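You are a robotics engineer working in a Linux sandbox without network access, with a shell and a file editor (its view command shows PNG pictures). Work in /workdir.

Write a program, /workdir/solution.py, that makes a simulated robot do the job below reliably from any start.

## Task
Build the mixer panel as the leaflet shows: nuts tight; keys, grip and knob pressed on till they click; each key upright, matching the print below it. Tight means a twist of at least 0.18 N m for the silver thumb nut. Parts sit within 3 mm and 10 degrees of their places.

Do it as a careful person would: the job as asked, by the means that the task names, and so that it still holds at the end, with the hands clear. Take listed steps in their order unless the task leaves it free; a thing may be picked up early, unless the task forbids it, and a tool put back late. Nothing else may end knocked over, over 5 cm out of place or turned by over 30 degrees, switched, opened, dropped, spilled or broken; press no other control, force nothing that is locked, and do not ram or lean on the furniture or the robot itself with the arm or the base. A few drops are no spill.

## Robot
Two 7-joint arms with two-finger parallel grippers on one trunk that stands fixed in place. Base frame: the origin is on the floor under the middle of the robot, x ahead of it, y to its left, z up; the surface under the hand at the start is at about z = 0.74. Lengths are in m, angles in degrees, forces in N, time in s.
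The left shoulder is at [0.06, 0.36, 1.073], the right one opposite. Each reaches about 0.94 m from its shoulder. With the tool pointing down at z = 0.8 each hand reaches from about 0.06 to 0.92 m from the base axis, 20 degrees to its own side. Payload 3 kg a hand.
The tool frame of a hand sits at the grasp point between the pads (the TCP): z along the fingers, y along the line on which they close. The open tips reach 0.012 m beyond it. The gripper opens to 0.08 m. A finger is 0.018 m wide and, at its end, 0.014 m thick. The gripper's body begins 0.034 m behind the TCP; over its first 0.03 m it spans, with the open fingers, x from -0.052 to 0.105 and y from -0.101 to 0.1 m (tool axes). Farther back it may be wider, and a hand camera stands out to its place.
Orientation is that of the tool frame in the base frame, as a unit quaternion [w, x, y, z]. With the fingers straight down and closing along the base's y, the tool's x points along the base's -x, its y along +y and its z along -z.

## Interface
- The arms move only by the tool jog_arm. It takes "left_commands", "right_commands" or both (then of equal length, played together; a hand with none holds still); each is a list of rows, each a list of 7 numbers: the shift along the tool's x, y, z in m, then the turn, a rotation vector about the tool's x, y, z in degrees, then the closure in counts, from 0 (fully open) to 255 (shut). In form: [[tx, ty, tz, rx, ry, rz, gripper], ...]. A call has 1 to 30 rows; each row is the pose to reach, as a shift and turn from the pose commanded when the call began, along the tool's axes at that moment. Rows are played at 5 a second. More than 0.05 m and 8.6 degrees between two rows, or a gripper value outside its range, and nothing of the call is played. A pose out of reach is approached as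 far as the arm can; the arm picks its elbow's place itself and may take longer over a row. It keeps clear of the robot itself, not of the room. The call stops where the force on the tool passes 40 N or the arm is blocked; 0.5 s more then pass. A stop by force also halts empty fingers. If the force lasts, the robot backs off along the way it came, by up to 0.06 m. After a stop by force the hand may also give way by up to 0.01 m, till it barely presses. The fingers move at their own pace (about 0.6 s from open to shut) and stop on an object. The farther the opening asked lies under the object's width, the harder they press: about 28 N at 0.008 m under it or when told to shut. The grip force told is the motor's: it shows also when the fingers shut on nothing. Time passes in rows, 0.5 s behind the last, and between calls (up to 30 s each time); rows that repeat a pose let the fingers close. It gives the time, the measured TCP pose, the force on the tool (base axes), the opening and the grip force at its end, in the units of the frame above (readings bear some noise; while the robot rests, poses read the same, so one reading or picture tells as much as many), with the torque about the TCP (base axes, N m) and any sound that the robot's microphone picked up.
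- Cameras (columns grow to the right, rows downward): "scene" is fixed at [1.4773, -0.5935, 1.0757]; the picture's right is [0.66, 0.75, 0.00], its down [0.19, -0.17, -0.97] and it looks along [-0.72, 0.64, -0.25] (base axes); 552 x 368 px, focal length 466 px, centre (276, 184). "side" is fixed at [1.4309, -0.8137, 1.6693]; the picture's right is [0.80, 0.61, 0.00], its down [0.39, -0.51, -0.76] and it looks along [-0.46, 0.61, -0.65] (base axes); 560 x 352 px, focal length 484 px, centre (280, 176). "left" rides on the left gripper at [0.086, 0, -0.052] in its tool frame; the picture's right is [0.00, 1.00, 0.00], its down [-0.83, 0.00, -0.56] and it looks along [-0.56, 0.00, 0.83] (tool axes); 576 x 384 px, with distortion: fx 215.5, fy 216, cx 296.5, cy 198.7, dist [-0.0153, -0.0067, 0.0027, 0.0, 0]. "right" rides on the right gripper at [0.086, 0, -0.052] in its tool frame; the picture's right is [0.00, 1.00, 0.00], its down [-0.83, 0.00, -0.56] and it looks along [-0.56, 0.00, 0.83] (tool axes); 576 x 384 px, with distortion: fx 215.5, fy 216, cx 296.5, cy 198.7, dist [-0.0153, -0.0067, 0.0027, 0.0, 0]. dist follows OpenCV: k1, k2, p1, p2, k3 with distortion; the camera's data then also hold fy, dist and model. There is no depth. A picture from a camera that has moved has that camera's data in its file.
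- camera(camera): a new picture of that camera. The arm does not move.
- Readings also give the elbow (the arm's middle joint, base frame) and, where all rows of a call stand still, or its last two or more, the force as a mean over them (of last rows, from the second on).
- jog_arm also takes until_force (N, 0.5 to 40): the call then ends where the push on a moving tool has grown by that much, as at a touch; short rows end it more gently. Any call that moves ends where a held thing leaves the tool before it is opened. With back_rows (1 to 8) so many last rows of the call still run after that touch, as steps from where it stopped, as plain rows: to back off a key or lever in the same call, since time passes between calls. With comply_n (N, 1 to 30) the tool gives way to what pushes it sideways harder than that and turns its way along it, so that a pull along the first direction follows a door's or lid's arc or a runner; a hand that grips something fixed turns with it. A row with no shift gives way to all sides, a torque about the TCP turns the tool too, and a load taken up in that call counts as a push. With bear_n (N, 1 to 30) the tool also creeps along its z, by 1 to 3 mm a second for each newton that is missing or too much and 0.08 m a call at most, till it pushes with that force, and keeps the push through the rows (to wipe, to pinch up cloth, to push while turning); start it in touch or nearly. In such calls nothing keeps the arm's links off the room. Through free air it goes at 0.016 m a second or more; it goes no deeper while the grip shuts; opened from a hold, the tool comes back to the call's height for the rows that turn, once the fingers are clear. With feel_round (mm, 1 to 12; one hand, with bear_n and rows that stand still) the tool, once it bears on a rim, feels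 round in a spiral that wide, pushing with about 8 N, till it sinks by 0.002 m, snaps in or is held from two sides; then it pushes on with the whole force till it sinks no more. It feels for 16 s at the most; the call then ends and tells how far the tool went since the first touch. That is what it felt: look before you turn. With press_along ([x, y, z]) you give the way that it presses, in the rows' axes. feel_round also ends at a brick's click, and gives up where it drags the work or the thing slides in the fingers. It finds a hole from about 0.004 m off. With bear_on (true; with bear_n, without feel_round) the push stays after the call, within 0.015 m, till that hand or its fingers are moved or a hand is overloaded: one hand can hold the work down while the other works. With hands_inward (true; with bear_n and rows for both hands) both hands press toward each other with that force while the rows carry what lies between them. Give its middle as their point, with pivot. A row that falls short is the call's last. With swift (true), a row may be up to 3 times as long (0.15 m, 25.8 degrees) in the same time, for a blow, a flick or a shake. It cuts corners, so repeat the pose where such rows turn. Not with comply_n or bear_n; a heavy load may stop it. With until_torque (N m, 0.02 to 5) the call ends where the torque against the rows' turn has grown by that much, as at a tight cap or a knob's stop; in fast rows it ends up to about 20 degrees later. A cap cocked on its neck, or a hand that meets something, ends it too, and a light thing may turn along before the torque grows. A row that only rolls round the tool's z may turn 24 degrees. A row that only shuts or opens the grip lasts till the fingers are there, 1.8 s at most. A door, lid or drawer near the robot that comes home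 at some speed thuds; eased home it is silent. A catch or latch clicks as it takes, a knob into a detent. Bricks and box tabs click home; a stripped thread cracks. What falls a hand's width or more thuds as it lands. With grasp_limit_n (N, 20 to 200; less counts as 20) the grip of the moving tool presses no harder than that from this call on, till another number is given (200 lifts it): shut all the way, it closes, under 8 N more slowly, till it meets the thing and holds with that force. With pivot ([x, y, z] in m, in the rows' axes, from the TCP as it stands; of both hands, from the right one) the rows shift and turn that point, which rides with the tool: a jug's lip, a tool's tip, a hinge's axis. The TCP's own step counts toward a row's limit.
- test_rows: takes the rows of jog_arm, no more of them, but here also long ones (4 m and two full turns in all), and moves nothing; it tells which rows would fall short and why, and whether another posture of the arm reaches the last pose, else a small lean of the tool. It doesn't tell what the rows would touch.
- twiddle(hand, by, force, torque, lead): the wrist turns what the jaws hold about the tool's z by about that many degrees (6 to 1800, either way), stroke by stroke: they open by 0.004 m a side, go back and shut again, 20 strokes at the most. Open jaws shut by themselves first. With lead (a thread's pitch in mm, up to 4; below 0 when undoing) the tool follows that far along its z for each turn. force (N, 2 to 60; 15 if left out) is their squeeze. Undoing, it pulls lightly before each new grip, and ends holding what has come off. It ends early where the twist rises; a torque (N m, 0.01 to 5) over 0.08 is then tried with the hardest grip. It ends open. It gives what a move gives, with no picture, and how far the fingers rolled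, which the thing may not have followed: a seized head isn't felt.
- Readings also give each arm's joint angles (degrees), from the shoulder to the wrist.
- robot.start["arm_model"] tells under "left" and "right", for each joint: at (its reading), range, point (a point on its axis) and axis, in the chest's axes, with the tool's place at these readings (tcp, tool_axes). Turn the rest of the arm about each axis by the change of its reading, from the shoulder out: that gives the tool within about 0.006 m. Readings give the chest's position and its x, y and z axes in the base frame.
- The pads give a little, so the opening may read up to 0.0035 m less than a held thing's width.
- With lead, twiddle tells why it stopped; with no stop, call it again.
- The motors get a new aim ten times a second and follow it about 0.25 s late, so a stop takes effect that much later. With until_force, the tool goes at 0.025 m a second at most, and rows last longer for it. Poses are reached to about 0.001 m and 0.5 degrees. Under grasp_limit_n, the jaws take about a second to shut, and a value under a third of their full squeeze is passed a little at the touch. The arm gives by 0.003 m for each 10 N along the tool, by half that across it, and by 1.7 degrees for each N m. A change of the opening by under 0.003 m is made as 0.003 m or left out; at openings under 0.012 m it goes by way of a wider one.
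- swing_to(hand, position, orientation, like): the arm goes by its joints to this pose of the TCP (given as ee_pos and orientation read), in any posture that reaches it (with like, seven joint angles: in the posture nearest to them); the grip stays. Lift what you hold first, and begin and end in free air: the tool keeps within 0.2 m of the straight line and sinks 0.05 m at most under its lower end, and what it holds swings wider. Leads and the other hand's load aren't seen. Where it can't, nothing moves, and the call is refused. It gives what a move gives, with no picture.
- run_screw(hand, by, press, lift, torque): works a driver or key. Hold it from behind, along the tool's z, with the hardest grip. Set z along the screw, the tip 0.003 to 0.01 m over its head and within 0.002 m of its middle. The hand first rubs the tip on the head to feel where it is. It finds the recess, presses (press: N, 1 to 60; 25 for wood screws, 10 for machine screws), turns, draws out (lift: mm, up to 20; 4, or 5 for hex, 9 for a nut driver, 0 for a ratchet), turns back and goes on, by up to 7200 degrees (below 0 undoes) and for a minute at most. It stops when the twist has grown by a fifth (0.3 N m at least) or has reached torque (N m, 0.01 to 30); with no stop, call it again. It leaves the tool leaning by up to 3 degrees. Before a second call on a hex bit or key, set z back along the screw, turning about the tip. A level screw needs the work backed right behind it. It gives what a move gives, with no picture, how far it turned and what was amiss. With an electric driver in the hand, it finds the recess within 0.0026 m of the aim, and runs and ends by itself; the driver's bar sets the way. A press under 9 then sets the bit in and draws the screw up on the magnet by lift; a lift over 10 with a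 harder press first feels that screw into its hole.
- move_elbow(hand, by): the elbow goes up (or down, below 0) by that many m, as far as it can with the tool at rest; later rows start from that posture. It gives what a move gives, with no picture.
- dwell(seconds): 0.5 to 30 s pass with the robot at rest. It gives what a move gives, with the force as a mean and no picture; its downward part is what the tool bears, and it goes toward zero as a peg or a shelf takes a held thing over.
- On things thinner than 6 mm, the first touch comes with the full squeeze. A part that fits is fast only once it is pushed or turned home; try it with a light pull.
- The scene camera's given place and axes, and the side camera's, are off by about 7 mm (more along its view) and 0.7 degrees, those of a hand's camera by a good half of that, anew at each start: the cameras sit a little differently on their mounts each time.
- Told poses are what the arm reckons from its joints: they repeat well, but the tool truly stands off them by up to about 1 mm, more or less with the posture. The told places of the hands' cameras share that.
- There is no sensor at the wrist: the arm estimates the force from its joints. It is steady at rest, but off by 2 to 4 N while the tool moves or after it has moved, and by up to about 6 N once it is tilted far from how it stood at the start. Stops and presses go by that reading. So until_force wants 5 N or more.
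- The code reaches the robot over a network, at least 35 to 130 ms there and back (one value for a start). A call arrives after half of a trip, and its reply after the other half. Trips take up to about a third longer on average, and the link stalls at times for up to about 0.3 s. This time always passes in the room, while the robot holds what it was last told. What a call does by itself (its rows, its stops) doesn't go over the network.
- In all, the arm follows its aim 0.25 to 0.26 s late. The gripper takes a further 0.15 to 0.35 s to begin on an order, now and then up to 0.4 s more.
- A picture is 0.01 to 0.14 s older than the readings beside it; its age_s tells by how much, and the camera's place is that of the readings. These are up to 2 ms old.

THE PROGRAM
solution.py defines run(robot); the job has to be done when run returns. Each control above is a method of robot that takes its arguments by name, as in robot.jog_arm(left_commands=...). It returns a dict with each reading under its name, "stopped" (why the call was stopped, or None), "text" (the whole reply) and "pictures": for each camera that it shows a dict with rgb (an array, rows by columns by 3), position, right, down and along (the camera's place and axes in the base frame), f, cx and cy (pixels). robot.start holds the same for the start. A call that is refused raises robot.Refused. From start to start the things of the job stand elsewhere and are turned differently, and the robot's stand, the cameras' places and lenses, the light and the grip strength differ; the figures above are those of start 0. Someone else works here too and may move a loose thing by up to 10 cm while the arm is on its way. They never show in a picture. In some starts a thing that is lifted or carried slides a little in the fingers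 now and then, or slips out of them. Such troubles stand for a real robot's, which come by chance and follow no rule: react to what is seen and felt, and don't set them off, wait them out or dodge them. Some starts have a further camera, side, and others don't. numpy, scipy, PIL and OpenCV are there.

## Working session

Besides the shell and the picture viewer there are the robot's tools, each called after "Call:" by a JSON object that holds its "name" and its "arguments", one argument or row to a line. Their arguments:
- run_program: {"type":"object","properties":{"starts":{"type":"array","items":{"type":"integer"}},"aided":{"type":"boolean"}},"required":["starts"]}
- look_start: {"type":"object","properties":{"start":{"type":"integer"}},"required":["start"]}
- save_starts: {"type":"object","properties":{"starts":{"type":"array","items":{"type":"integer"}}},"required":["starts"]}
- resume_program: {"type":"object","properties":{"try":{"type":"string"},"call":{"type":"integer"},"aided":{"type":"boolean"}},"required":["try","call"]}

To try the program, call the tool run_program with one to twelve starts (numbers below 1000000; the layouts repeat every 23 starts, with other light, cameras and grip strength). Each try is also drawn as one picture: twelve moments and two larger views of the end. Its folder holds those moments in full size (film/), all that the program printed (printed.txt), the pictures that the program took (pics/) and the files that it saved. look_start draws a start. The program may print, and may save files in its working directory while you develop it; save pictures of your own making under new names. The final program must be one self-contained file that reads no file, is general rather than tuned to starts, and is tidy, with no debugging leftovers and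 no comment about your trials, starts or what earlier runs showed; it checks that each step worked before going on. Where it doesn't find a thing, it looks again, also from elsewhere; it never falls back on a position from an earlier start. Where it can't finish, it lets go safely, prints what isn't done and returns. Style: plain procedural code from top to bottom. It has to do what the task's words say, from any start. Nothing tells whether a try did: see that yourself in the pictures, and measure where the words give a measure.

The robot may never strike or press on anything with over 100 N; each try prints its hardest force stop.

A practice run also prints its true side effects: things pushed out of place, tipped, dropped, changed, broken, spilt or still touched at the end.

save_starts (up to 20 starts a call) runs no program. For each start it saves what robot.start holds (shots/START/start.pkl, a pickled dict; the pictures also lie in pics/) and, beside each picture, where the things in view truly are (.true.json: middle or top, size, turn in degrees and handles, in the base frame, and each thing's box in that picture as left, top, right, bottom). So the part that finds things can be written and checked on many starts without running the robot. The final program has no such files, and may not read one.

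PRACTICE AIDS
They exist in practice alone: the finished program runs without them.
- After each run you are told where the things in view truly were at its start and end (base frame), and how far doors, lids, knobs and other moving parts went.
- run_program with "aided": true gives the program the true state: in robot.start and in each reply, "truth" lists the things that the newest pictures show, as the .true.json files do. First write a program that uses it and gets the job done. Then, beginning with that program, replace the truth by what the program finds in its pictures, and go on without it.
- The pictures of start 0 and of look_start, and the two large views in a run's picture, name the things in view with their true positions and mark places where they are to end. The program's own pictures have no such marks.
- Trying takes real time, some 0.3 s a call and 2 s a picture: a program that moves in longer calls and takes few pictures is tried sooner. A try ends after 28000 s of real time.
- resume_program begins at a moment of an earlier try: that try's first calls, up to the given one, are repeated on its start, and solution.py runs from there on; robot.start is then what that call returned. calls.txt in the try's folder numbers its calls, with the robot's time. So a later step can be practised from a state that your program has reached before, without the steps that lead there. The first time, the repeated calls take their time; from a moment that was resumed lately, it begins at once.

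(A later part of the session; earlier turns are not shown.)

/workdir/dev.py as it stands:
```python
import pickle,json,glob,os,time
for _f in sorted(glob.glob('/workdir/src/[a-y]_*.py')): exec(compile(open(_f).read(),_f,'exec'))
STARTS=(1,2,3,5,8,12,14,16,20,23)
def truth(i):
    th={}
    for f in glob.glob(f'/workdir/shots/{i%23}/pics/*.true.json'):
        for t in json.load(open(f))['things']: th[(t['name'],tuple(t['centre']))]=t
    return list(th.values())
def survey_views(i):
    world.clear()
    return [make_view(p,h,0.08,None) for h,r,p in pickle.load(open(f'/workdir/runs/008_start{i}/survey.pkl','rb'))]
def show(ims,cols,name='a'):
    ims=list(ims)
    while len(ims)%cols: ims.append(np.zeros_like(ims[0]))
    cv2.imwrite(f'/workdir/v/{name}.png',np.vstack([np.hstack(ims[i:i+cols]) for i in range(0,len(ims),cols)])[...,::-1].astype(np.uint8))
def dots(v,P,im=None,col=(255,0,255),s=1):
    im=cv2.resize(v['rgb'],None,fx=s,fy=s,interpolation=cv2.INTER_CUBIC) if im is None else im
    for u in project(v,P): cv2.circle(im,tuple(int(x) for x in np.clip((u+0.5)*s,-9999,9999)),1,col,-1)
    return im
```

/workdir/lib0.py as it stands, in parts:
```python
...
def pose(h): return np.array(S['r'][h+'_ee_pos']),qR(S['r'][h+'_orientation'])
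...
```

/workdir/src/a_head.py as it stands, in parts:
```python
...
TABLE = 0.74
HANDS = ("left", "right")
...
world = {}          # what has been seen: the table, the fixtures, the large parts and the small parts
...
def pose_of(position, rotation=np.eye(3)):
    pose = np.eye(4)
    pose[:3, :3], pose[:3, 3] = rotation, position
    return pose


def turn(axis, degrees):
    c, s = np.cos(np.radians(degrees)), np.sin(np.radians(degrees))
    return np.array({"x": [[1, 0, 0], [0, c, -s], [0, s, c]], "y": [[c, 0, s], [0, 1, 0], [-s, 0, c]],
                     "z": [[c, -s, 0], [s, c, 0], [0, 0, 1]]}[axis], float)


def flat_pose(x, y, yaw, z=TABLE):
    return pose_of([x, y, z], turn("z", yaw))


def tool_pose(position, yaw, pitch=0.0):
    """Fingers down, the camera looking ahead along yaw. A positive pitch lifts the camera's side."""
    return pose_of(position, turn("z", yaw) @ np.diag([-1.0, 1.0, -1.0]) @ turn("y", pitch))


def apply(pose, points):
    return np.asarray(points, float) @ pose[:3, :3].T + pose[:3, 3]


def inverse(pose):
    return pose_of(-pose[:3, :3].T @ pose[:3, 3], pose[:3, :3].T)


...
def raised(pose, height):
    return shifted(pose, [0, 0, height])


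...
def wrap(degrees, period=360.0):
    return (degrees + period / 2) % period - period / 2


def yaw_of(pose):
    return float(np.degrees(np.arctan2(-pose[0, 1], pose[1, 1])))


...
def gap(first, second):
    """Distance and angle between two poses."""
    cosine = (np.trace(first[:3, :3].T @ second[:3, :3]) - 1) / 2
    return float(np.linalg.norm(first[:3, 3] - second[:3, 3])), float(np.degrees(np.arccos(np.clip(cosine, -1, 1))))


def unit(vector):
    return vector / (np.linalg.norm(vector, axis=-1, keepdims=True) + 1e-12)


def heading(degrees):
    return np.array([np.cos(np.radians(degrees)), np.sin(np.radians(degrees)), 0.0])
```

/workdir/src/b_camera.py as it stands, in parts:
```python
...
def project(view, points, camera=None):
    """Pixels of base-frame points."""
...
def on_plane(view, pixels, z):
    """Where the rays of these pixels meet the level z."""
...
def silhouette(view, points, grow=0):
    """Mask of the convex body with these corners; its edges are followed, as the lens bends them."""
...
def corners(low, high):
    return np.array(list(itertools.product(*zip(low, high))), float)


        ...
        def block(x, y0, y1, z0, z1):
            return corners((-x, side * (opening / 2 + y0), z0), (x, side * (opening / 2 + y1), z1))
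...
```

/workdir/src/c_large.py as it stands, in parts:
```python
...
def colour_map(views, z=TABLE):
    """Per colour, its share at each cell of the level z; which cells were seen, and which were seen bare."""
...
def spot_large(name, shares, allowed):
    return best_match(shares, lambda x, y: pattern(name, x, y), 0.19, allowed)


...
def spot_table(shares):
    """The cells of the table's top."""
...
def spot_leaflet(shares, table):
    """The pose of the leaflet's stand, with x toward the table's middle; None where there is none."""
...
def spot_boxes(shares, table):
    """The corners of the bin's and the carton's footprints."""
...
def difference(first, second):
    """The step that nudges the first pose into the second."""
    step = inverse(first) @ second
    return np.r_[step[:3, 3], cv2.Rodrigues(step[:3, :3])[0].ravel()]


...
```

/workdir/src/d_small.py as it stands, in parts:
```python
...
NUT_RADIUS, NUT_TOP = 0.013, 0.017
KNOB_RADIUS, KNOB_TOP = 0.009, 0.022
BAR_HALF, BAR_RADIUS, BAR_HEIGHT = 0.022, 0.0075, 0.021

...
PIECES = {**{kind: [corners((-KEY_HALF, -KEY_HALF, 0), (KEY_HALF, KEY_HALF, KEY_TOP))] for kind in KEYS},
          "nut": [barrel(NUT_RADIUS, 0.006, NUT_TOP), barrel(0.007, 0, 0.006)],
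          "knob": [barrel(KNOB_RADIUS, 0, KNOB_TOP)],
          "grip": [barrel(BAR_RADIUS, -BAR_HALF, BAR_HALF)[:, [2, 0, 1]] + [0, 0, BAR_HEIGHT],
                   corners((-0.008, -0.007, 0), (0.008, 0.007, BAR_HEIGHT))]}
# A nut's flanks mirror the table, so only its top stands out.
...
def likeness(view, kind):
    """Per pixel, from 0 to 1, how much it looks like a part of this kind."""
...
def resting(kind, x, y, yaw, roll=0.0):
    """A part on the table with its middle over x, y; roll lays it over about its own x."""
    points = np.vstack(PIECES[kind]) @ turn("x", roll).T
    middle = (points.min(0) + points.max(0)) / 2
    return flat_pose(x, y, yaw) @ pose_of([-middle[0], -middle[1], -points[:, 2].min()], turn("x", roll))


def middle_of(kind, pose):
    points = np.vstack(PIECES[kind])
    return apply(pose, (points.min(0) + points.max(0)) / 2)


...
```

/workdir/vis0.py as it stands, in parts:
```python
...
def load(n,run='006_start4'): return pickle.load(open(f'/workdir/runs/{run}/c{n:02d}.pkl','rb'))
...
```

```bash
cd /workdir; sed -i 's/KNOB_RADIUS, KNOB_TOP = 0.009, 0.022/KNOB_RADIUS, KNOB_TOP = 0.01, 0.02/; s/0.022, 0.0075, 0.021/0.022, 0.008, 0.02/; s/corners((-0.008, -0.007, 0), (0.008, 0.007, BAR_HEIGHT))/corners((-0.009, -0.0075, 0), (0.009, 0.0075, BAR_HEIGHT))/' src/d_small.py
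cat > src/e_room.py <<'E'


# ---------------------------------------------------------------- what stands in the room

def box_row(pose, block, margin):
    """An upright box: x, y, cosine and sine of its yaw, half length, half width, top, and the margin to keep."""
    along = heading(yaw_of(pose))
    return [*apply(pose, [*block[:2], 0])[:2], along[0], along[1], block[2], block[3], pose[2, 3] + block[4], margin]


def bounds_row(points, top, margin):
    (x, y), (length, width), yaw = cv2.minAreaRect(np.asarray(points, np.float32)[:, :2] * 1000)
    return [x / 1000, y / 1000, *heading(yaw)[:2], length / 2000, width / 2000, top, margin]


def fixture_rows():
    rows = [bounds_row(footprint, TABLE + BOX_TOP, 0.003) for footprint in world.get("boxes", [])]
    if world.get("leaflet") is not None:
        depth, width = LEAFLET_HALF
        for share in np.linspace(0, 1, 12, endpoint=False):
            front, back = depth - LEAFLET_LEAN * share, -depth + (2 * depth - LEAFLET_LEAN - 0.01) * share
            rows.append(box_row(world["leaflet"], ((front + back) / 2, 0, (front - back) / 2, width,
                                                   LEAFLET_TOP * (share + 1 / 12)), 0.004))
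    return rows


def part_rows(part):
    if part["kind"] in BLOCKS:
        return [box_row(part["pose"], block, 0.001) for block in BLOCKS[part["kind"]]]
    if part["exact"]:
        points = apply(part["pose"], np.vstack(PIECES[part["kind"]]))
        return [bounds_row(points, points[:, 2].max(), 0.001)]
    half = 0.022 if part["kind"] == "grip" else 0.013
    return [box_row(flat_pose(*middle_of(part["kind"], part["pose"])[:2], 0), (0, 0, half, half, 0.02), 0.003)]


def obstacles(*ignored):
    """The boxes that stand for the fixtures and for all parts but these and those in a hand."""
    rows = fixture_rows()
    for part in world.get("parts", []):
        if not part.get("held") and not any(part is other for other in ignored):
            rows += part_rows(part)
    return np.array(rows).reshape(-1, 8)


def distances(points, boxes):
    """From each point to each box, less that box's margin."""
    x, y = points[:, :1] - boxes[:, 0], points[:, 1:2] - boxes[:, 1]
    beyond = np.stack([np.abs(x * boxes[:, 2] + y * boxes[:, 3]) - boxes[:, 4],
                       np.abs(y * boxes[:, 2] - x * boxes[:, 3]) - boxes[:, 5], points[:, 2:3] - boxes[:, 6]])
    return np.sqrt((beyond.clip(0) ** 2).sum(0)) + beyond.max(0).clip(None, 0) - boxes[:, 7]


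def least_distance(points, boxes, radii=0.0):
    """The least distance between balls and boxes, 0.05 at the most."""
    middle = (points.min(0) + points.max(0)) / 2
    reach = np.linalg.norm(points - middle, axis=1).max() + np.max(radii) + 0.05
    boxes = boxes[(distances(middle[None], boxes)[0] < reach) & (boxes[:, 6] > (points[:, 2] - radii).min() - 0.05)]
    return min(0.05, float((distances(points, boxes).min(1) - radii).min())) if len(boxes) else 0.05


def cell_values(cells, points):
    """Values of a map at these places."""
    rows = np.clip(((points[..., 0] - MAP_X[0, 0]) / CELL).round().astype(int), 0, cells.shape[0] - 1)
    columns = np.clip(((points[..., 1] - MAP_Y[0, 0]) / CELL).round().astype(int), 0, cells.shape[1] - 1)
    return cells[rows, columns]


def hidden_by(view, boxes, grow=2):
    """The pixels that these boxes cover."""
    mask = np.zeros(view["rgb"].shape[:2], bool)
    for x, y, cos, sin, half_x, half_y, top, _ in boxes:
        frame = flat_pose(x, y, np.degrees(np.arctan2(sin, cos)), 0)
        mask |= silhouette(view, apply(frame, corners((-half_x, -half_y, TABLE), (half_x, half_y, top))), grow)
    return mask


def patches(view, kind, allowed):
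    """Patches of a kind's colour and about its size: for each its place, its size against the kind's, its brightness."""
    mask = cv2.morphologyEx((likeness(view, kind) > 0.5).astype(np.uint8), cv2.MORPH_CLOSE, np.ones((3, 3)))
    count, labels, stats, centres = cv2.connectedComponentsWithStats(mask * allowed)
    found = []
    for label in np.flatnonzero((stats[:, 4] > 12) & (stats[:, 4] < 6000) & (np.arange(count) > 0)):
        place = on_plane(view, centres[label], TABLE + 0.012)[0]
        if np.linalg.norm(place - view["camera"][:3, 3]) > 0.75 or cell_values(world["inland"], place) < 0.01:
            continue
        usual = cv2.contourArea(cv2.convexHull(project(view, apply(resting(kind, *place[:2], 0), np.vstack(PIECES[kind])))
                                               .astype(np.float32)))
        inside = labels == label
        size = stats[label, 4] / (usual + 1)
        cut_off = (mask > 0) & ~inside & ndimage.binary_dilation(inside, np.ones((3, 3)))
        if 0.22 < size < 2.6 and cut_off.sum() < 0.9 * np.sqrt(stats[label, 4]):
            found.append((place, size, float(view["tint"][inside, 2].mean())))
    return found


def spot_small(views, boxes):
    """The small parts outside these boxes, as pairs of a kind and a place; white keys pass for nuts."""
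    allowed = [((view["free"] > 0) & ~hidden_by(view, boxes, 1)).astype(np.uint8) for view in views]
    found = []
    for kind in ("red", "green", "yellow", "knob", "grip", "nut"):
        groups = []
        for view, mask in zip(views, allowed):
            for place, size, light in patches(view, kind, mask):
                weight = min(size, 1.0) / np.linalg.norm(place - view["camera"][:3, 3]) ** 2
                group = next((g for g in groups if np.linalg.norm(g[0][0] - place) < 0.02), None)
                if group is None:
                    groups.append([(place, weight, light)])
                else:
                    group.append((place, weight, light))
        for group in groups:
            places, weights, lights = (np.array(column) for column in zip(*group))
            found.append((kind, weights @ places / weights.sum(), weights.sum(), weights @ lights / weights.sum(), len(group)))
    return found
E
cat > t1.py <<'E'
from dev import *
K={'silver thumb nut':'nut','red key cap':'red','green key cap':'green','white key cap':'white'}
for i in STARTS:
    V=survey_views(i)[:4]; S=colour_map(V); T=spot_table(S); world['inland']=ndimage.distance_transform_edt(T)*CELL
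    world['leaflet']=spot_leaflet(S,T); world['boxes']=spot_boxes(S,T)
    world['parts']=[dict(kind=n,pose=spot_large(n,S,T)[0]) for n in BLOCKS]
    B=np.array(fixture_rows()+[box_row(p['pose'],(0,0,*HALF_SIZE[p['kind']],0.024 if p['kind']=='chassis' else 0.003),0) for p in world['parts']]+[r for p in world['parts'] for r in part_rows(p)])
    t0=time.time(); F=spot_small(V,B); tr=[t for t in truth(i) if t['name'] in K]; o=[]; used=set(); ws={}
    for k,p,w,l,n in F:
        d=[np.linalg.norm(p[:2]-t['centre'][:2]) for t in tr]; j=int(np.argmin(d))
        if d[j]<0.015 and K[tr[j]['name']].replace('white','nut')==k: used.add(j); ws.setdefault(k,[]).append((w,l,d[j]))
        else: o.append(f"{k}{'@'+K[tr[j]['name']] if d[j]<0.015 else ''}({p[0]:.2f},{p[1]:.2f}) w{w:.0f} l{l:.1f} n{n}")
    print(i,round(time.time()-t0,1),'missed',[(K[t['name']],t['centre'][:2]) for j,t in enumerate(tr) if j not in used],{k:(round(min(x[0] for x in v)),round(min(x[1] for x in v),1),round(1000*max(x[2] for x in v))) for k,v in ws.items()},'; '.join(o))
E
python t1.py
```

```text
1 0.3 missed [] {'red': (5, np.float64(-0.1), 5), 'green': (3, np.float64(-0.1), 5), 'nut': (6, np.float64(0.4), 6)} yellow(0.47,0.21) w12 l0.2 n4; knob(0.51,0.55) w7 l-0.1 n2; grip(0.47,0.21) w2 l-0.1 n2; grip(0.50,0.32) w10 l-0.5 n2; grip@red(0.53,-0.30) w1 l-0.1 n1; nut(0.47,0.21) w6 l-0.1 n4; nut(0.50,0.32) w3 l-0.4 n1; nut@red(0.53,-0.29) w4 l0.1 n2; nut(0.64,0.27) w1 l0.3 n1
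2 0.4 missed [] {'red': (5, np.float64(-0.1), 7), 'green': (4, np.float64(-0.2), 6), 'nut': (10, np.float64(0.4), 5)} yellow(0.64,-0.09) w9 l0.1 n3; knob(0.82,0.15) w8 l-0.2 n3; grip(0.64,0.10) w8 l-0.7 n3; grip(0.64,-0.09) w1 l-0.1 n1; nut(0.63,-0.09) w5 l-0.1 n4; nut@red(0.61,-0.38) w3 l0.2 n2; nut@red(0.65,-0.29) w3 l0.1 n2; nut@red(0.72,-0.20) w3 l0.3 n3; nut(0.65,0.11) w3 l-0.3 n2; nut@red(0.79,-0.13) w2 l0.2 n1
3 0.5 missed [] {'red': (1, np.float64(-0.5), 15), 'green': (8, np.float64(-0.1), 6), 'nut': (7, np.float64(0.4), 7)} yellow(0.66,-0.24) w8 l0.2 n4; knob(0.78,0.10) w9 l-0.1 n3; grip(0.48,0.17) w2 l0.0 n1; grip(0.66,-0.24) w3 l-0.0 n3; grip@red(0.55,-0.34) w1 l-0.0 n1; grip@red(0.62,-0.19) w1 l-0.0 n1; grip(0.54,-0.14) w1 l0.1 n1; grip(0.73,0.03) w6 l-0.5 n2; grip(0.53,-0.19) w2 l0.0 n1; nut@red(0.59,-0.24) w5 l0.1 n4; nut@red(0.62,-0.19) w6 l0.2 n4; nut(0.66,-0.24) w6 l-0.0 n4; nut@red(0.55,-0.34) w4 l0.1 n2; nut(0.73,0.02) w4 l-0.3 n2; nut@red(0.72,-0.48) w2 l0.1 n1; nut(0.92,-0.67) w2 l-0.3 n1
5 0.4 missed [] {'red': (4, np.float64(-0.3), 13), 'green': (3, np.float64(-0.2), 9), 'nut': (8, np.float64(0.4), 5)} red(0.59,-0.29) w1 l-0.5 n1; green(0.58,0.12) w2 l-0.3 n1; yellow(0.61,-0.26) w8 l0.2 n3; knob(0.68,0.29) w11 l-0.1 n3; grip(0.64,0.01) w10 l-0.6 n4; grip(0.61,-0.27) w3 l-0.1 n2; grip(0.50,-0.10) w1 l0.0 n1; nut@red(0.59,0.06) w3 l0.3 n3; nut@red(0.68,-0.17) w3 l0.2 n3; nut(0.33,-0.33) w1 l-0.2 n1; nut@red(0.59,-0.30) w4 l0.1 n3; nut(0.61,-0.27) w5 l-0.1 n3; nut@red(0.73,-0.43) w3 l0.1 n2; nut(0.64,0.01) w4 l-0.3 n2; nut(0.94,0.69) w2 l-0.3 n1
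8 0.4 missed [] {'red': (2, np.float64(-0.2), 15), 'green': (2, np.float64(-0.2), 15), 'nut': (4, np.float64(0.4), 13)} red(0.70,-0.04) w4 l-0.2 n2; red(0.74,0.29) w1 l-0.4 n1; green(0.65,0.10) w4 l0.0 n1; green(0.66,0.06) w3 l-0.1 n1; green(0.70,0.09) w3 l-0.0 n1; yellow(0.60,0.24) w8 l0.3 n2; yellow(0.59,0.22) w4 l-0.0 n2; knob(0.72,0.00) w3 l-0.1 n1; knob(0.71,-0.02) w4 l-0.1 n1; grip(0.60,0.24) w3 l-0.1 n2; grip(0.70,-0.40) w8 l-0.6 n2; grip@nut(0.75,-0.24) w1 l0.0 n1; grip(0.84,0.03) w1 l0.0 n1; nut(0.22,-0.05) w1 l-0.3 n1; nut(0.60,0.24) w4 l-0.1 n2; nut(0.72,-0.14) w4 l0.5 n2; nut@red(0.79,0.20) w2 l0.1 n2; nut(0.79,0.29) w1 l-0.3 n1; nut(0.59,0.22) w2 l-0.1 n2; nut(0.72,-0.80) w2 l-0.3 n1; nut(0.60,-0.35) w2 l0.4 n1; nut(0.76,-0.22) w2 l0.6 n1; nut(0.77,-0.04) w3 l0.4 n1; nut@red(0.69,0.12) w1 l0.4 n1; nut(0.70,-0.40) w2 l-0.4 n1; nut@red(0.75,0.30) w1 l0.2 n1
12 0.4 missed [] {'red': (7, np.float64(-0.0), 4), 'green': (5, np.float64(-0.2), 3), 'nut': (9, np.float64(0.4), 3)} yellow(0.67,0.22) w11 l0.2 n4; knob(0.78,0.51) w3 l-0.2 n1; grip(0.67,0.22) w4 l-0.1 n4; grip(0.65,0.04) w7 l-0.6 n3; nut@red(0.59,-0.18) w3 l0.2 n3; nut(0.67,0.22) w6 l-0.0 n4; nut@red(0.76,-0.15) w1 l0.1 n2; nut(0.66,0.04) w2 l-0.3 n2; nut(0.69,-0.32) w0 l0.3 n1; nut@red(0.78,-0.29) w2 l0.1 n2; nut(0.95,0.72) w2 l-0.3 n1
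14 0.4 missed [] {'red': (5, np.float64(-0.0), 3), 'green': (5, np.float64(-0.1), 6), 'nut': (6, np.float64(0.3), 5)} yellow(0.75,0.09) w7 l0.1 n3; grip(0.76,-0.15) w7 l-0.6 n3; grip(0.75,0.09) w2 l-0.1 n3; grip@nut(0.81,-0.22) w1 l0.0 n1; nut(0.25,-0.04) w1 l-0.4 n1; nut(0.75,-0.83) w2 l-0.3 n1; nut(0.75,0.10) w4 l-0.0 n3; nut@red(0.76,0.33) w1 l-0.0 n1; nut(0.77,-0.17) w1 l-0.3 n1; nut@red(0.77,0.02) w1 l0.2 n1; nut@red(0.80,-0.06) w1 l-0.1 n1
16 0.4 missed [] {'red': (6, np.float64(-0.1), 8), 'green': (7, np.float64(-0.1), 8), 'nut': (9, np.float64(0.5), 6)} yellow(0.66,-0.15) w8 l0.2 n3; knob(0.76,0.32) w10 l-0.2 n3; grip(0.66,-0.15) w2 l-0.1 n2; grip(0.68,0.14) w7 l-0.6 n3; nut(0.66,-0.15) w4 l-0.1 n3; nut@red(0.70,-0.21) w1 l0.2 n2; nut@red(0.73,-0.16) w2 l0.2 n2; nut(0.85,0.19) w1 l-0.3 n1; nut@red(0.69,0.07) w2 l0.2 n2; nut@red(0.65,0.04) w1 l0.3 n1; nut(0.68,0.14) w3 l-0.3 n2; nut(0.95,0.67) w2 l-0.3 n1
20 0.5 missed [] {'red': (8, np.float64(-0.1), 3), 'green': (8, np.float64(-0.1), 3), 'nut': (5, np.float64(0.4), 14)} yellow(0.73,-0.31) w8 l0.2 n3; knob(0.63,0.42) w9 l-0.1 n2; grip(0.68,0.41) w7 l-0.6 n2; grip(0.73,-0.31) w3 l-0.1 n2; grip@red(0.70,-0.20) w1 l-0.1 n1; nut@red(0.57,0.01) w2 l0.2 n1; nut@red(0.59,-0.10) w1 l0.2 n1; nut@red(0.71,-0.20) w4 l0.1 n3; nut(0.57,0.04) w2 l0.3 n2; nut@red(0.59,-0.08) w3 l0.2 n2; nut(0.69,0.09) w2 l0.2 n2; nut(0.72,-0.19) w1 l0.2 n1; nut(0.73,-0.31) w5 l-0.0 n3; nut(0.97,-0.48) w2 l-0.3 n1; nut(0.68,0.41) w2 l-0.3 n1; nut(0.67,0.27) w2 l0.6 n1; nut(0.67,0.32) w1 l0.6 n1
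23 0.4 missed [] {'red': (2, np.float64(-0.1), 11), 'green': (8, np.float64(-0.2), 4), 'nut': (8, np.float64(0.4), 5)} red(0.63,0.06) w2 l-0.1 n1; green(0.57,0.18) w3 l-0.4 n2; yellow(0.67,-0.19) w11 l0.2 n4; knob(0.90,0.15) w8 l-0.2 n3; grip(0.64,0.16) w9 l-0.6 n3; grip(0.48,-0.13) w1 l0.0 n1; grip(0.64,0.14) w1 l-0.7 n1; grip(0.67,-0.20) w3 l-0.0 n2; grip(1.00,-0.09) w2 l-0.1 n1; nut(0.67,-0.19) w6 l-0.1 n4; nut@red(0.57,-0.22) w4 l0.3 n3; nut@red(0.59,0.03) w2 l0.3 n2; nut@red(0.63,-0.09) w3 l0.2 n2; nut@red(0.64,0.07) w2 l0.3 n2; nut(1.00,-0.09) w2 l-0.1 n1; nut(0.64,0.15) w4 l-0.3 n2; nut(0.93,0.73) w2 l-0.3 n1; nut(0.86,-0.52) w1 l-0.3 n1
```

```bash
cd /workdir; python - <<'E'
s=open('src/e_room.py').read()
a=s.index("def spot_small")
s=s[:a]+'''def spot_small(views, boxes):
    """The small parts outside these boxes, as pairs of a kind and a place, the surest first.

    The white key passes for a nut until it is seen from close by.
    """
    allowed = [(view["free"] > 0) & ~hidden_by(view, boxes, 1) for view in views]
    found = []
    for kind in ("red", "green", "yellow", "knob", "grip", "nut"):
        groups = []
        for view, mask in zip(views, allowed):
            for place, size, light in patches(view, kind, mask):
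                if light < -0.35 if kind == "grip" else light > 0.05 or kind != "nut":
                    weight = min(size, 1.0) ** 2 / np.linalg.norm(place - view["camera"][:3, 3]) ** 2
                    group = next((g for g in groups if np.linalg.norm(g[0] / g[1] - place) < 0.022), None)
                    if group is None:
                        groups.append([weight * place, weight])
                    else:
                        group[:] = group[0] + weight * place, group[1] + weight
            if kind not in ("grip", "nut"):
                mask &= ~ndimage.binary_dilation(likeness(view, kind) > 0.7, iterations=2)
        for total, weight in sorted(groups, key=lambda g: -g[1]):
            if all(np.linalg.norm(total / weight - place) > 0.018 for _, place in found):
                found.append((kind, total / weight))
    return found
'''
open('src/e_room.py','w').write(s)
E
cat > src/f_arm.py <<'E'


# ---------------------------------------------------------------- what an arm can do

SIDE = {"left": 1.0, "right": -1.0}
SHOULDER = np.array([0.06, 0.36, 1.073])
UPPER_ARM, FOREARM, ELBOW_STEP, WRIST_STEP, HAND_LENGTH = 0.316, 0.384, 0.0825, 0.088, 0.2104
UP = np.array([0.0, 0.0, 1.0])
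LONGEST = 0.711
ROLL_RANGE = (-195.0, 105.0)


def cross(a, b):
    return np.array([a[1] * b[2] - a[2] * b[1], a[2] * b[0] - a[0] * b[2], a[0] * b[1] - a[1] * b[0]])


def shoulder_of(hand):
    return SHOULDER * [1, SIDE[hand], 1]


def bearing(hand, place):
    """The direction from the shoulder to a place."""
    offset = place[:2] - shoulder_of(hand)[:2]
    return float(np.degrees(np.arctan2(offset[1], offset[0])))


def posture(hand, pose):
    """The arm, elbow up, with the tool at this pose; None if it can't. Strain grows toward its limits."""
    shoulder, fingers = shoulder_of(hand), pose[:3, 2]
    hub = pose[:3, 3] - HAND_LENGTH * fingers
    upper, fore = np.hypot(UPPER_ARM, ELBOW_STEP), np.hypot(FOREARM, ELBOW_STEP)
    hinge = normal = unit(cross(UP, hub - shoulder))
    for _ in range(4):
        wrist = hub - WRIST_STEP * unit(cross(fingers, hinge))
        span = float(np.linalg.norm(wrist - shoulder))
        if not 0.25 < span < LONGEST + 0.04:
            return None
        line = (wrist - shoulder) / span
        normal = unit(cross(UP, line))
        above = cross(line, normal)
        bend = np.arccos(min(1.0, (fore ** 2 + span ** 2 - upper ** 2) / (2 * fore * span)))
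        lean = bend + np.arctan2(ELBOW_STEP, FOREARM)
        forearm = np.cos(lean) * line - np.sin(lean) * above
        hinge = cross(forearm, fingers)
        hinge = unit(hinge * np.sign(hinge @ normal) + 0.03 * normal)
    link = unit(cross(fingers, hinge))
    twist = np.degrees(np.arccos(min(1.0, hinge @ normal)))
    flex = np.degrees(np.arctan2(forearm @ link, forearm @ fingers))
    roll = wrap(SIDE[hand] * np.degrees(np.arctan2(link @ pose[:3, 1] * -1, -link @ pose[:3, 0])) + 45) - 45
    if span > LONGEST or twist > 70 or not -22 < flex < 165 or not ROLL_RANGE[0] < roll < ROLL_RANGE[1]:
        return None
    elbow = wrist - fore * (np.cos(bend) * line - np.sin(bend) * above)
    strain = (max(0.0, span - 0.66) / 0.04) ** 2 + (max(0.0, abs(roll + 45) - 110) / 35) ** 2 + (twist / 50) ** 2
    return {"hub": hub, "wrist": wrist, "elbow": elbow, "forearm": forearm, "roll": roll, "strain": strain,
            "span": span, "flex": flex, "twist": twist}


def lattice(low, high, step):
    """Points all over the faces of a box."""
    axes = [np.linspace(a, b, max(2, int(np.ceil((b - a) / step)) + 1)) for a, b in zip(low, high)]
    points = np.stack(np.meshgrid(*axes), -1).reshape(-1, 3)
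    return points[((points == low) | (points == high)).any(1)]


FINGER = np.vstack([lattice((-0.009, 0.0, -0.008), (0.009, 0.014, 0.012), 0.007),
                    lattice((-0.01, 0.005, -0.022), (0.01, 0.021, -0.016), 0.01),
                    lattice((-0.011, 0.003, -0.034), (0.011, 0.028, -0.028), 0.013)])
PALM = np.vstack([lattice((-0.032, -0.101, -0.1), (0.032, 0.101, -0.035), 0.022),
                  lattice((-0.052, -0.045, -0.085), (-0.034, 0.045, -0.044), 0.015),
                  lattice((0.045, -0.035, -0.075), (0.105, 0.035, -0.036), 0.018)])


def clearance(hand, pose, opening, boxes, load=None):
    """How far hand, arm and load stay from the table and the boxes, 0.05 at the most; -1 out of reach."""
    arm = posture(hand, pose)
    if arm is None:
        return -1.0
    finger = FINGER + [0, opening / 2, 0]
    groups = [apply(pose, np.vstack([finger, finger * [1, -1, 1]])), apply(pose, PALM)]
    least = min(group[:, 2].min() - TABLE for group in groups)
    if load is not None:
        groups.append(apply(pose, load))
    shares = np.linspace(0, 1, 6)[:, None]
    balls = np.vstack([arm["hub"] + 0.075 * shares * pose[:3, 2], arm["wrist"], arm["elbow"],
                       arm["wrist"] - FOREARM * shares * arm["forearm"], shoulder_of(hand) * 0.3 + arm["elbow"] * 0.7 + 0.03 * UP])
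    least = min(least, balls[:, 2].min() - TABLE - 0.055, least_distance(balls, boxes, 0.055))
    return min([least] + [least_distance(group, boxes) for group in groups])


def between(hand, first, second):
    """Poses from one to the other, a row apart; the hand turns the way that its wrist allows."""
    def unwound(pose):
        direction = bearing(hand, pose[:3, 3] - 0.1 * pose[:3, 2])
        return direction + SIDE[hand] * (wrap(SIDE[hand] * (yaw_of(pose) - direction) + 45) - 45)
    swing = unwound(second) - unwound(first)
    rest = cv2.Rodrigues(first[:3, :3].T @ turn("z", -swing) @ second[:3, :3])[0]
    shift = second[:3, 3] - first[:3, 3]
    count = int(max(np.linalg.norm(shift) / 0.036, np.hypot(swing, np.degrees(np.linalg.norm(rest))) / 8.2)) + 1
    return [pose_of(first[:3, 3] + share * shift, turn("z", share * swing) @ first[:3, :3] @ cv2.Rodrigues(share * rest)[0])
            for share in np.arange(1, count + 1) / count]


def route(hand, start, goal, opening, boxes, load=None):
    """A clear way for the tool, as poses a row apart; None if there is none."""
    ends = [clearance(hand, pose, opening, boxes, load) for pose in (start, goal)]

    def passable(legs):
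        poses = []
        for number, (first, second) in enumerate(legs):
            upright = np.linalg.norm((first - second)[:2, 3]) < 0.002 and gap(first, second)[1] < 2
            leg = between(hand, first, second)
            for before, after in zip([first] + leg, leg):
                for pose in (after, pose_of((before + after)[:3, 3] / 2, after[:3, :3])):
                    room = clearance(hand, pose, opening, boxes, load)
                    near = [room_there + 0.15 * gap(pose, end)[0] - 0.002 for end, room_there in zip((start, goal), ends)]
                    if room < (min(0.0, *ends) - 0.001 if upright and min(ends) > -1 else max(-0.01, min(0.014, *near))):
                        return None
            poses += leg
        return poses
    top = max(start[2, 3], goal[2, 3])
    for lift in (None, 0.0, 0.025, 0.05, 0.09, 0.14, 0.2, 0.28, 0.36):
        if lift is None:
            choices = [[]]
        elif top + lift < 1.2:
            above = [raised(pose, top + lift - pose[2, 3]) for pose in (start, goal)]
            middle = (above[0][:3, 3] + above[1][:3, 3]) / 2
            inward = unit((shoulder_of(hand) - middle) * [1, 1, 0])
            choices = [above] + [[above[0], pose_of(middle + shift, end[:3, :3]), above[1]]
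                                 for shift in (0.07 * inward, -0.07 * inward, -0.16 * inward) for end in above]
        else:
            break
        for stops in choices:
            stops = [start] + stops + [goal]
            poses = passable([leg for leg in zip(stops, stops[1:]) if not np.allclose(*leg, atol=1e-4)])
            if poses is not None:
                return poses
    return None
E
cat > t1.py <<'E'
from dev import *
import glob
def tcp(r,h):
    w,x,y,z=r[h+'_orientation']; return pose_of(r[h+'_ee_pos'],Rotation.from_quat([x,y,z,w]).as_matrix())
D=[(h,r) for h,r,p in pickle.load(open('runs/008_start1/survey.pkl','rb'))][::3]+[('right' if k<22 else 'left',pickle.load(open(f'runs/006_start4/c{k:02d}.pkl','rb'))[0]) for k in range(0,28,3)]
for h,r in D:
    a=posture(h,tcp(r,h)); print(h,r[h+'_joint angles'],a and (round(a['twist']),round(a['flex']),round(a['roll']),round(a['span'],3),np.round(a['elbow']-r[h+'_elbow'],2)))
t0=time.time()
for i in range(100): clearance('left',tool_pose([.7,.2,.8],0),0.03,np.tile([.7,.2,1,0,.01,.01,.76,0],(60,1)))
print((time.time()-t0)*10,'ms',len(FINGER),len(PALM))
for i in (1,4,5):
    s=pickle.load(open(f'shots/{i}/start.pkl','rb'))
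    for h in HANDS:
        p=s['pictures'][h]; told=pose_of(p['position'],np.array([p['right'],p['down'],p['along']]).T)
        print(i,h,np.round(difference(NOMINAL_MOUNT,inverse(tcp(s,h))@told)*1000,1))
for h,r,p in pickle.load(open('runs/008_start1/survey.pkl','rb'))[:8]:
    told=pose_of(p['position'],np.array([p['right'],p['down'],p['along']]).T); print(h,np.round(difference(NOMINAL_MOUNT,inverse(tcp(r,h))@told)*1000,1))
E
python t1.py
```

```text
left [3.3, -0.6, -0.1, 109.3, 1.3, 96.3, 2.9] (1, 97, 3, 0.545, array([ 0., -0., -0.]))
right [9.6, 24.0, -0.4, 76.0, 2.2, 94.8, 9.0] (2, 95, 9, 0.657, array([ 0., -0., -0.]))
left [12.3, 34.5, 4.5, 87.9, 1.7, 72.2, 15.6] (4, 73, 14, 0.622, array([-0.  , -0.01,  0.  ]))
right [14.9, 43.5, 0.3, 82.5, 0.1, 53.9, 15.2] (0, 54, 15, 0.637, array([-0.,  0.,  0.]))
right [-17.8, 58.5, -9.4, 57.8, -2.1, 87.2, -23.6] (9, 88, -21, 0.695, array([-0.01, -0.01, -0.  ]))
right [-56.4, 39.8, 31.2, 104.1, -25.4, 34.1, -192.8] None
right [-16.3, 40.9, -14.0, 90.6, 16.8, 59.0, 22.4] (6, 58, 29, 0.611, array([-0.02, -0.03,  0.  ]))
right [7.4, 19.7, 6.3, 121.4, 3.9, 63.5, 11.4] (6, 64, 10, 0.492, array([-0.  ,  0.01,  0.  ]))
right [17.9, 12.2, 6.8, 134.3, -32.1, 49.7, -40.7] (29, 49, -43, 0.428, array([-0.01,  0.01,  0.  ]))
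right [20.6, 36.6, 1.5, 107.2, -1.9, 36.5, -66.9] (0, 37, -68, 0.55, array([-0.,  0.,  0.]))
right [21.5, 44.9, -16.0, 93.7, 16.0, 44.0, -1.9] (0, 43, 8, 0.599, array([ 0.01, -0.04,  0.01]))
right [2.9, 29.6, -1.0, 120.3, 0.3, 29.9, -88.4] (1, 30, -88, 0.494, array([-0., -0.,  0.]))
left [28.1, 22.3, 2.5, 131.2, -2.8, 26.6, 32.3] (1, 27, 31, 0.443, array([-0., -0.,  0.]))
left [4.4, 19.2, 24.3, 133.2, -33.3, 25.2, -113.3] (15, 22, -126, 0.427, array([-0.03, -0.04,  0.01]))
0.702965259552002 ms 80 296
1 left [-0.6 -0.9  1.  -3.5 -0.5 -0.7]
1 right [ 0.5  0.7 -0.6 -2.8 -0.9 -1.1]
4 left [-0.1 -0.6  0.8 -3.3  1.1  0.1]
4 right [ 0.7 -0.  -0.9 -3.4  0.6  0.8]
5 left [ 0.2 -0.8  1.2 -1.5  0.8 -1. ]
5 right [ 0.4 -0.5 -0.9 -0.8  0.4  0.2]
left [ 0.1 -0.3  1.1 -1.9  0.4  1.3]
right [ 1.5  0.5 -1.2 -1.8 -2.8 -0.1]
left [-0.2 -0.5  0.8 -2.8 -2.4  0.4]
right [ 0.6  0.5 -0.7 -3.2  0.2  0.3]
left [-0.6 -0.4  0.9 -3.7  0.3  0.5]
right [ 0.4  0.3 -0.5 -3.1 -1.5  0.6]
left [-0.2 -0.4  1.1 -4.4 -0.8  0.2]
right [ 0.3  0.6 -0.7 -1.9 -0.1 -0.6]
```

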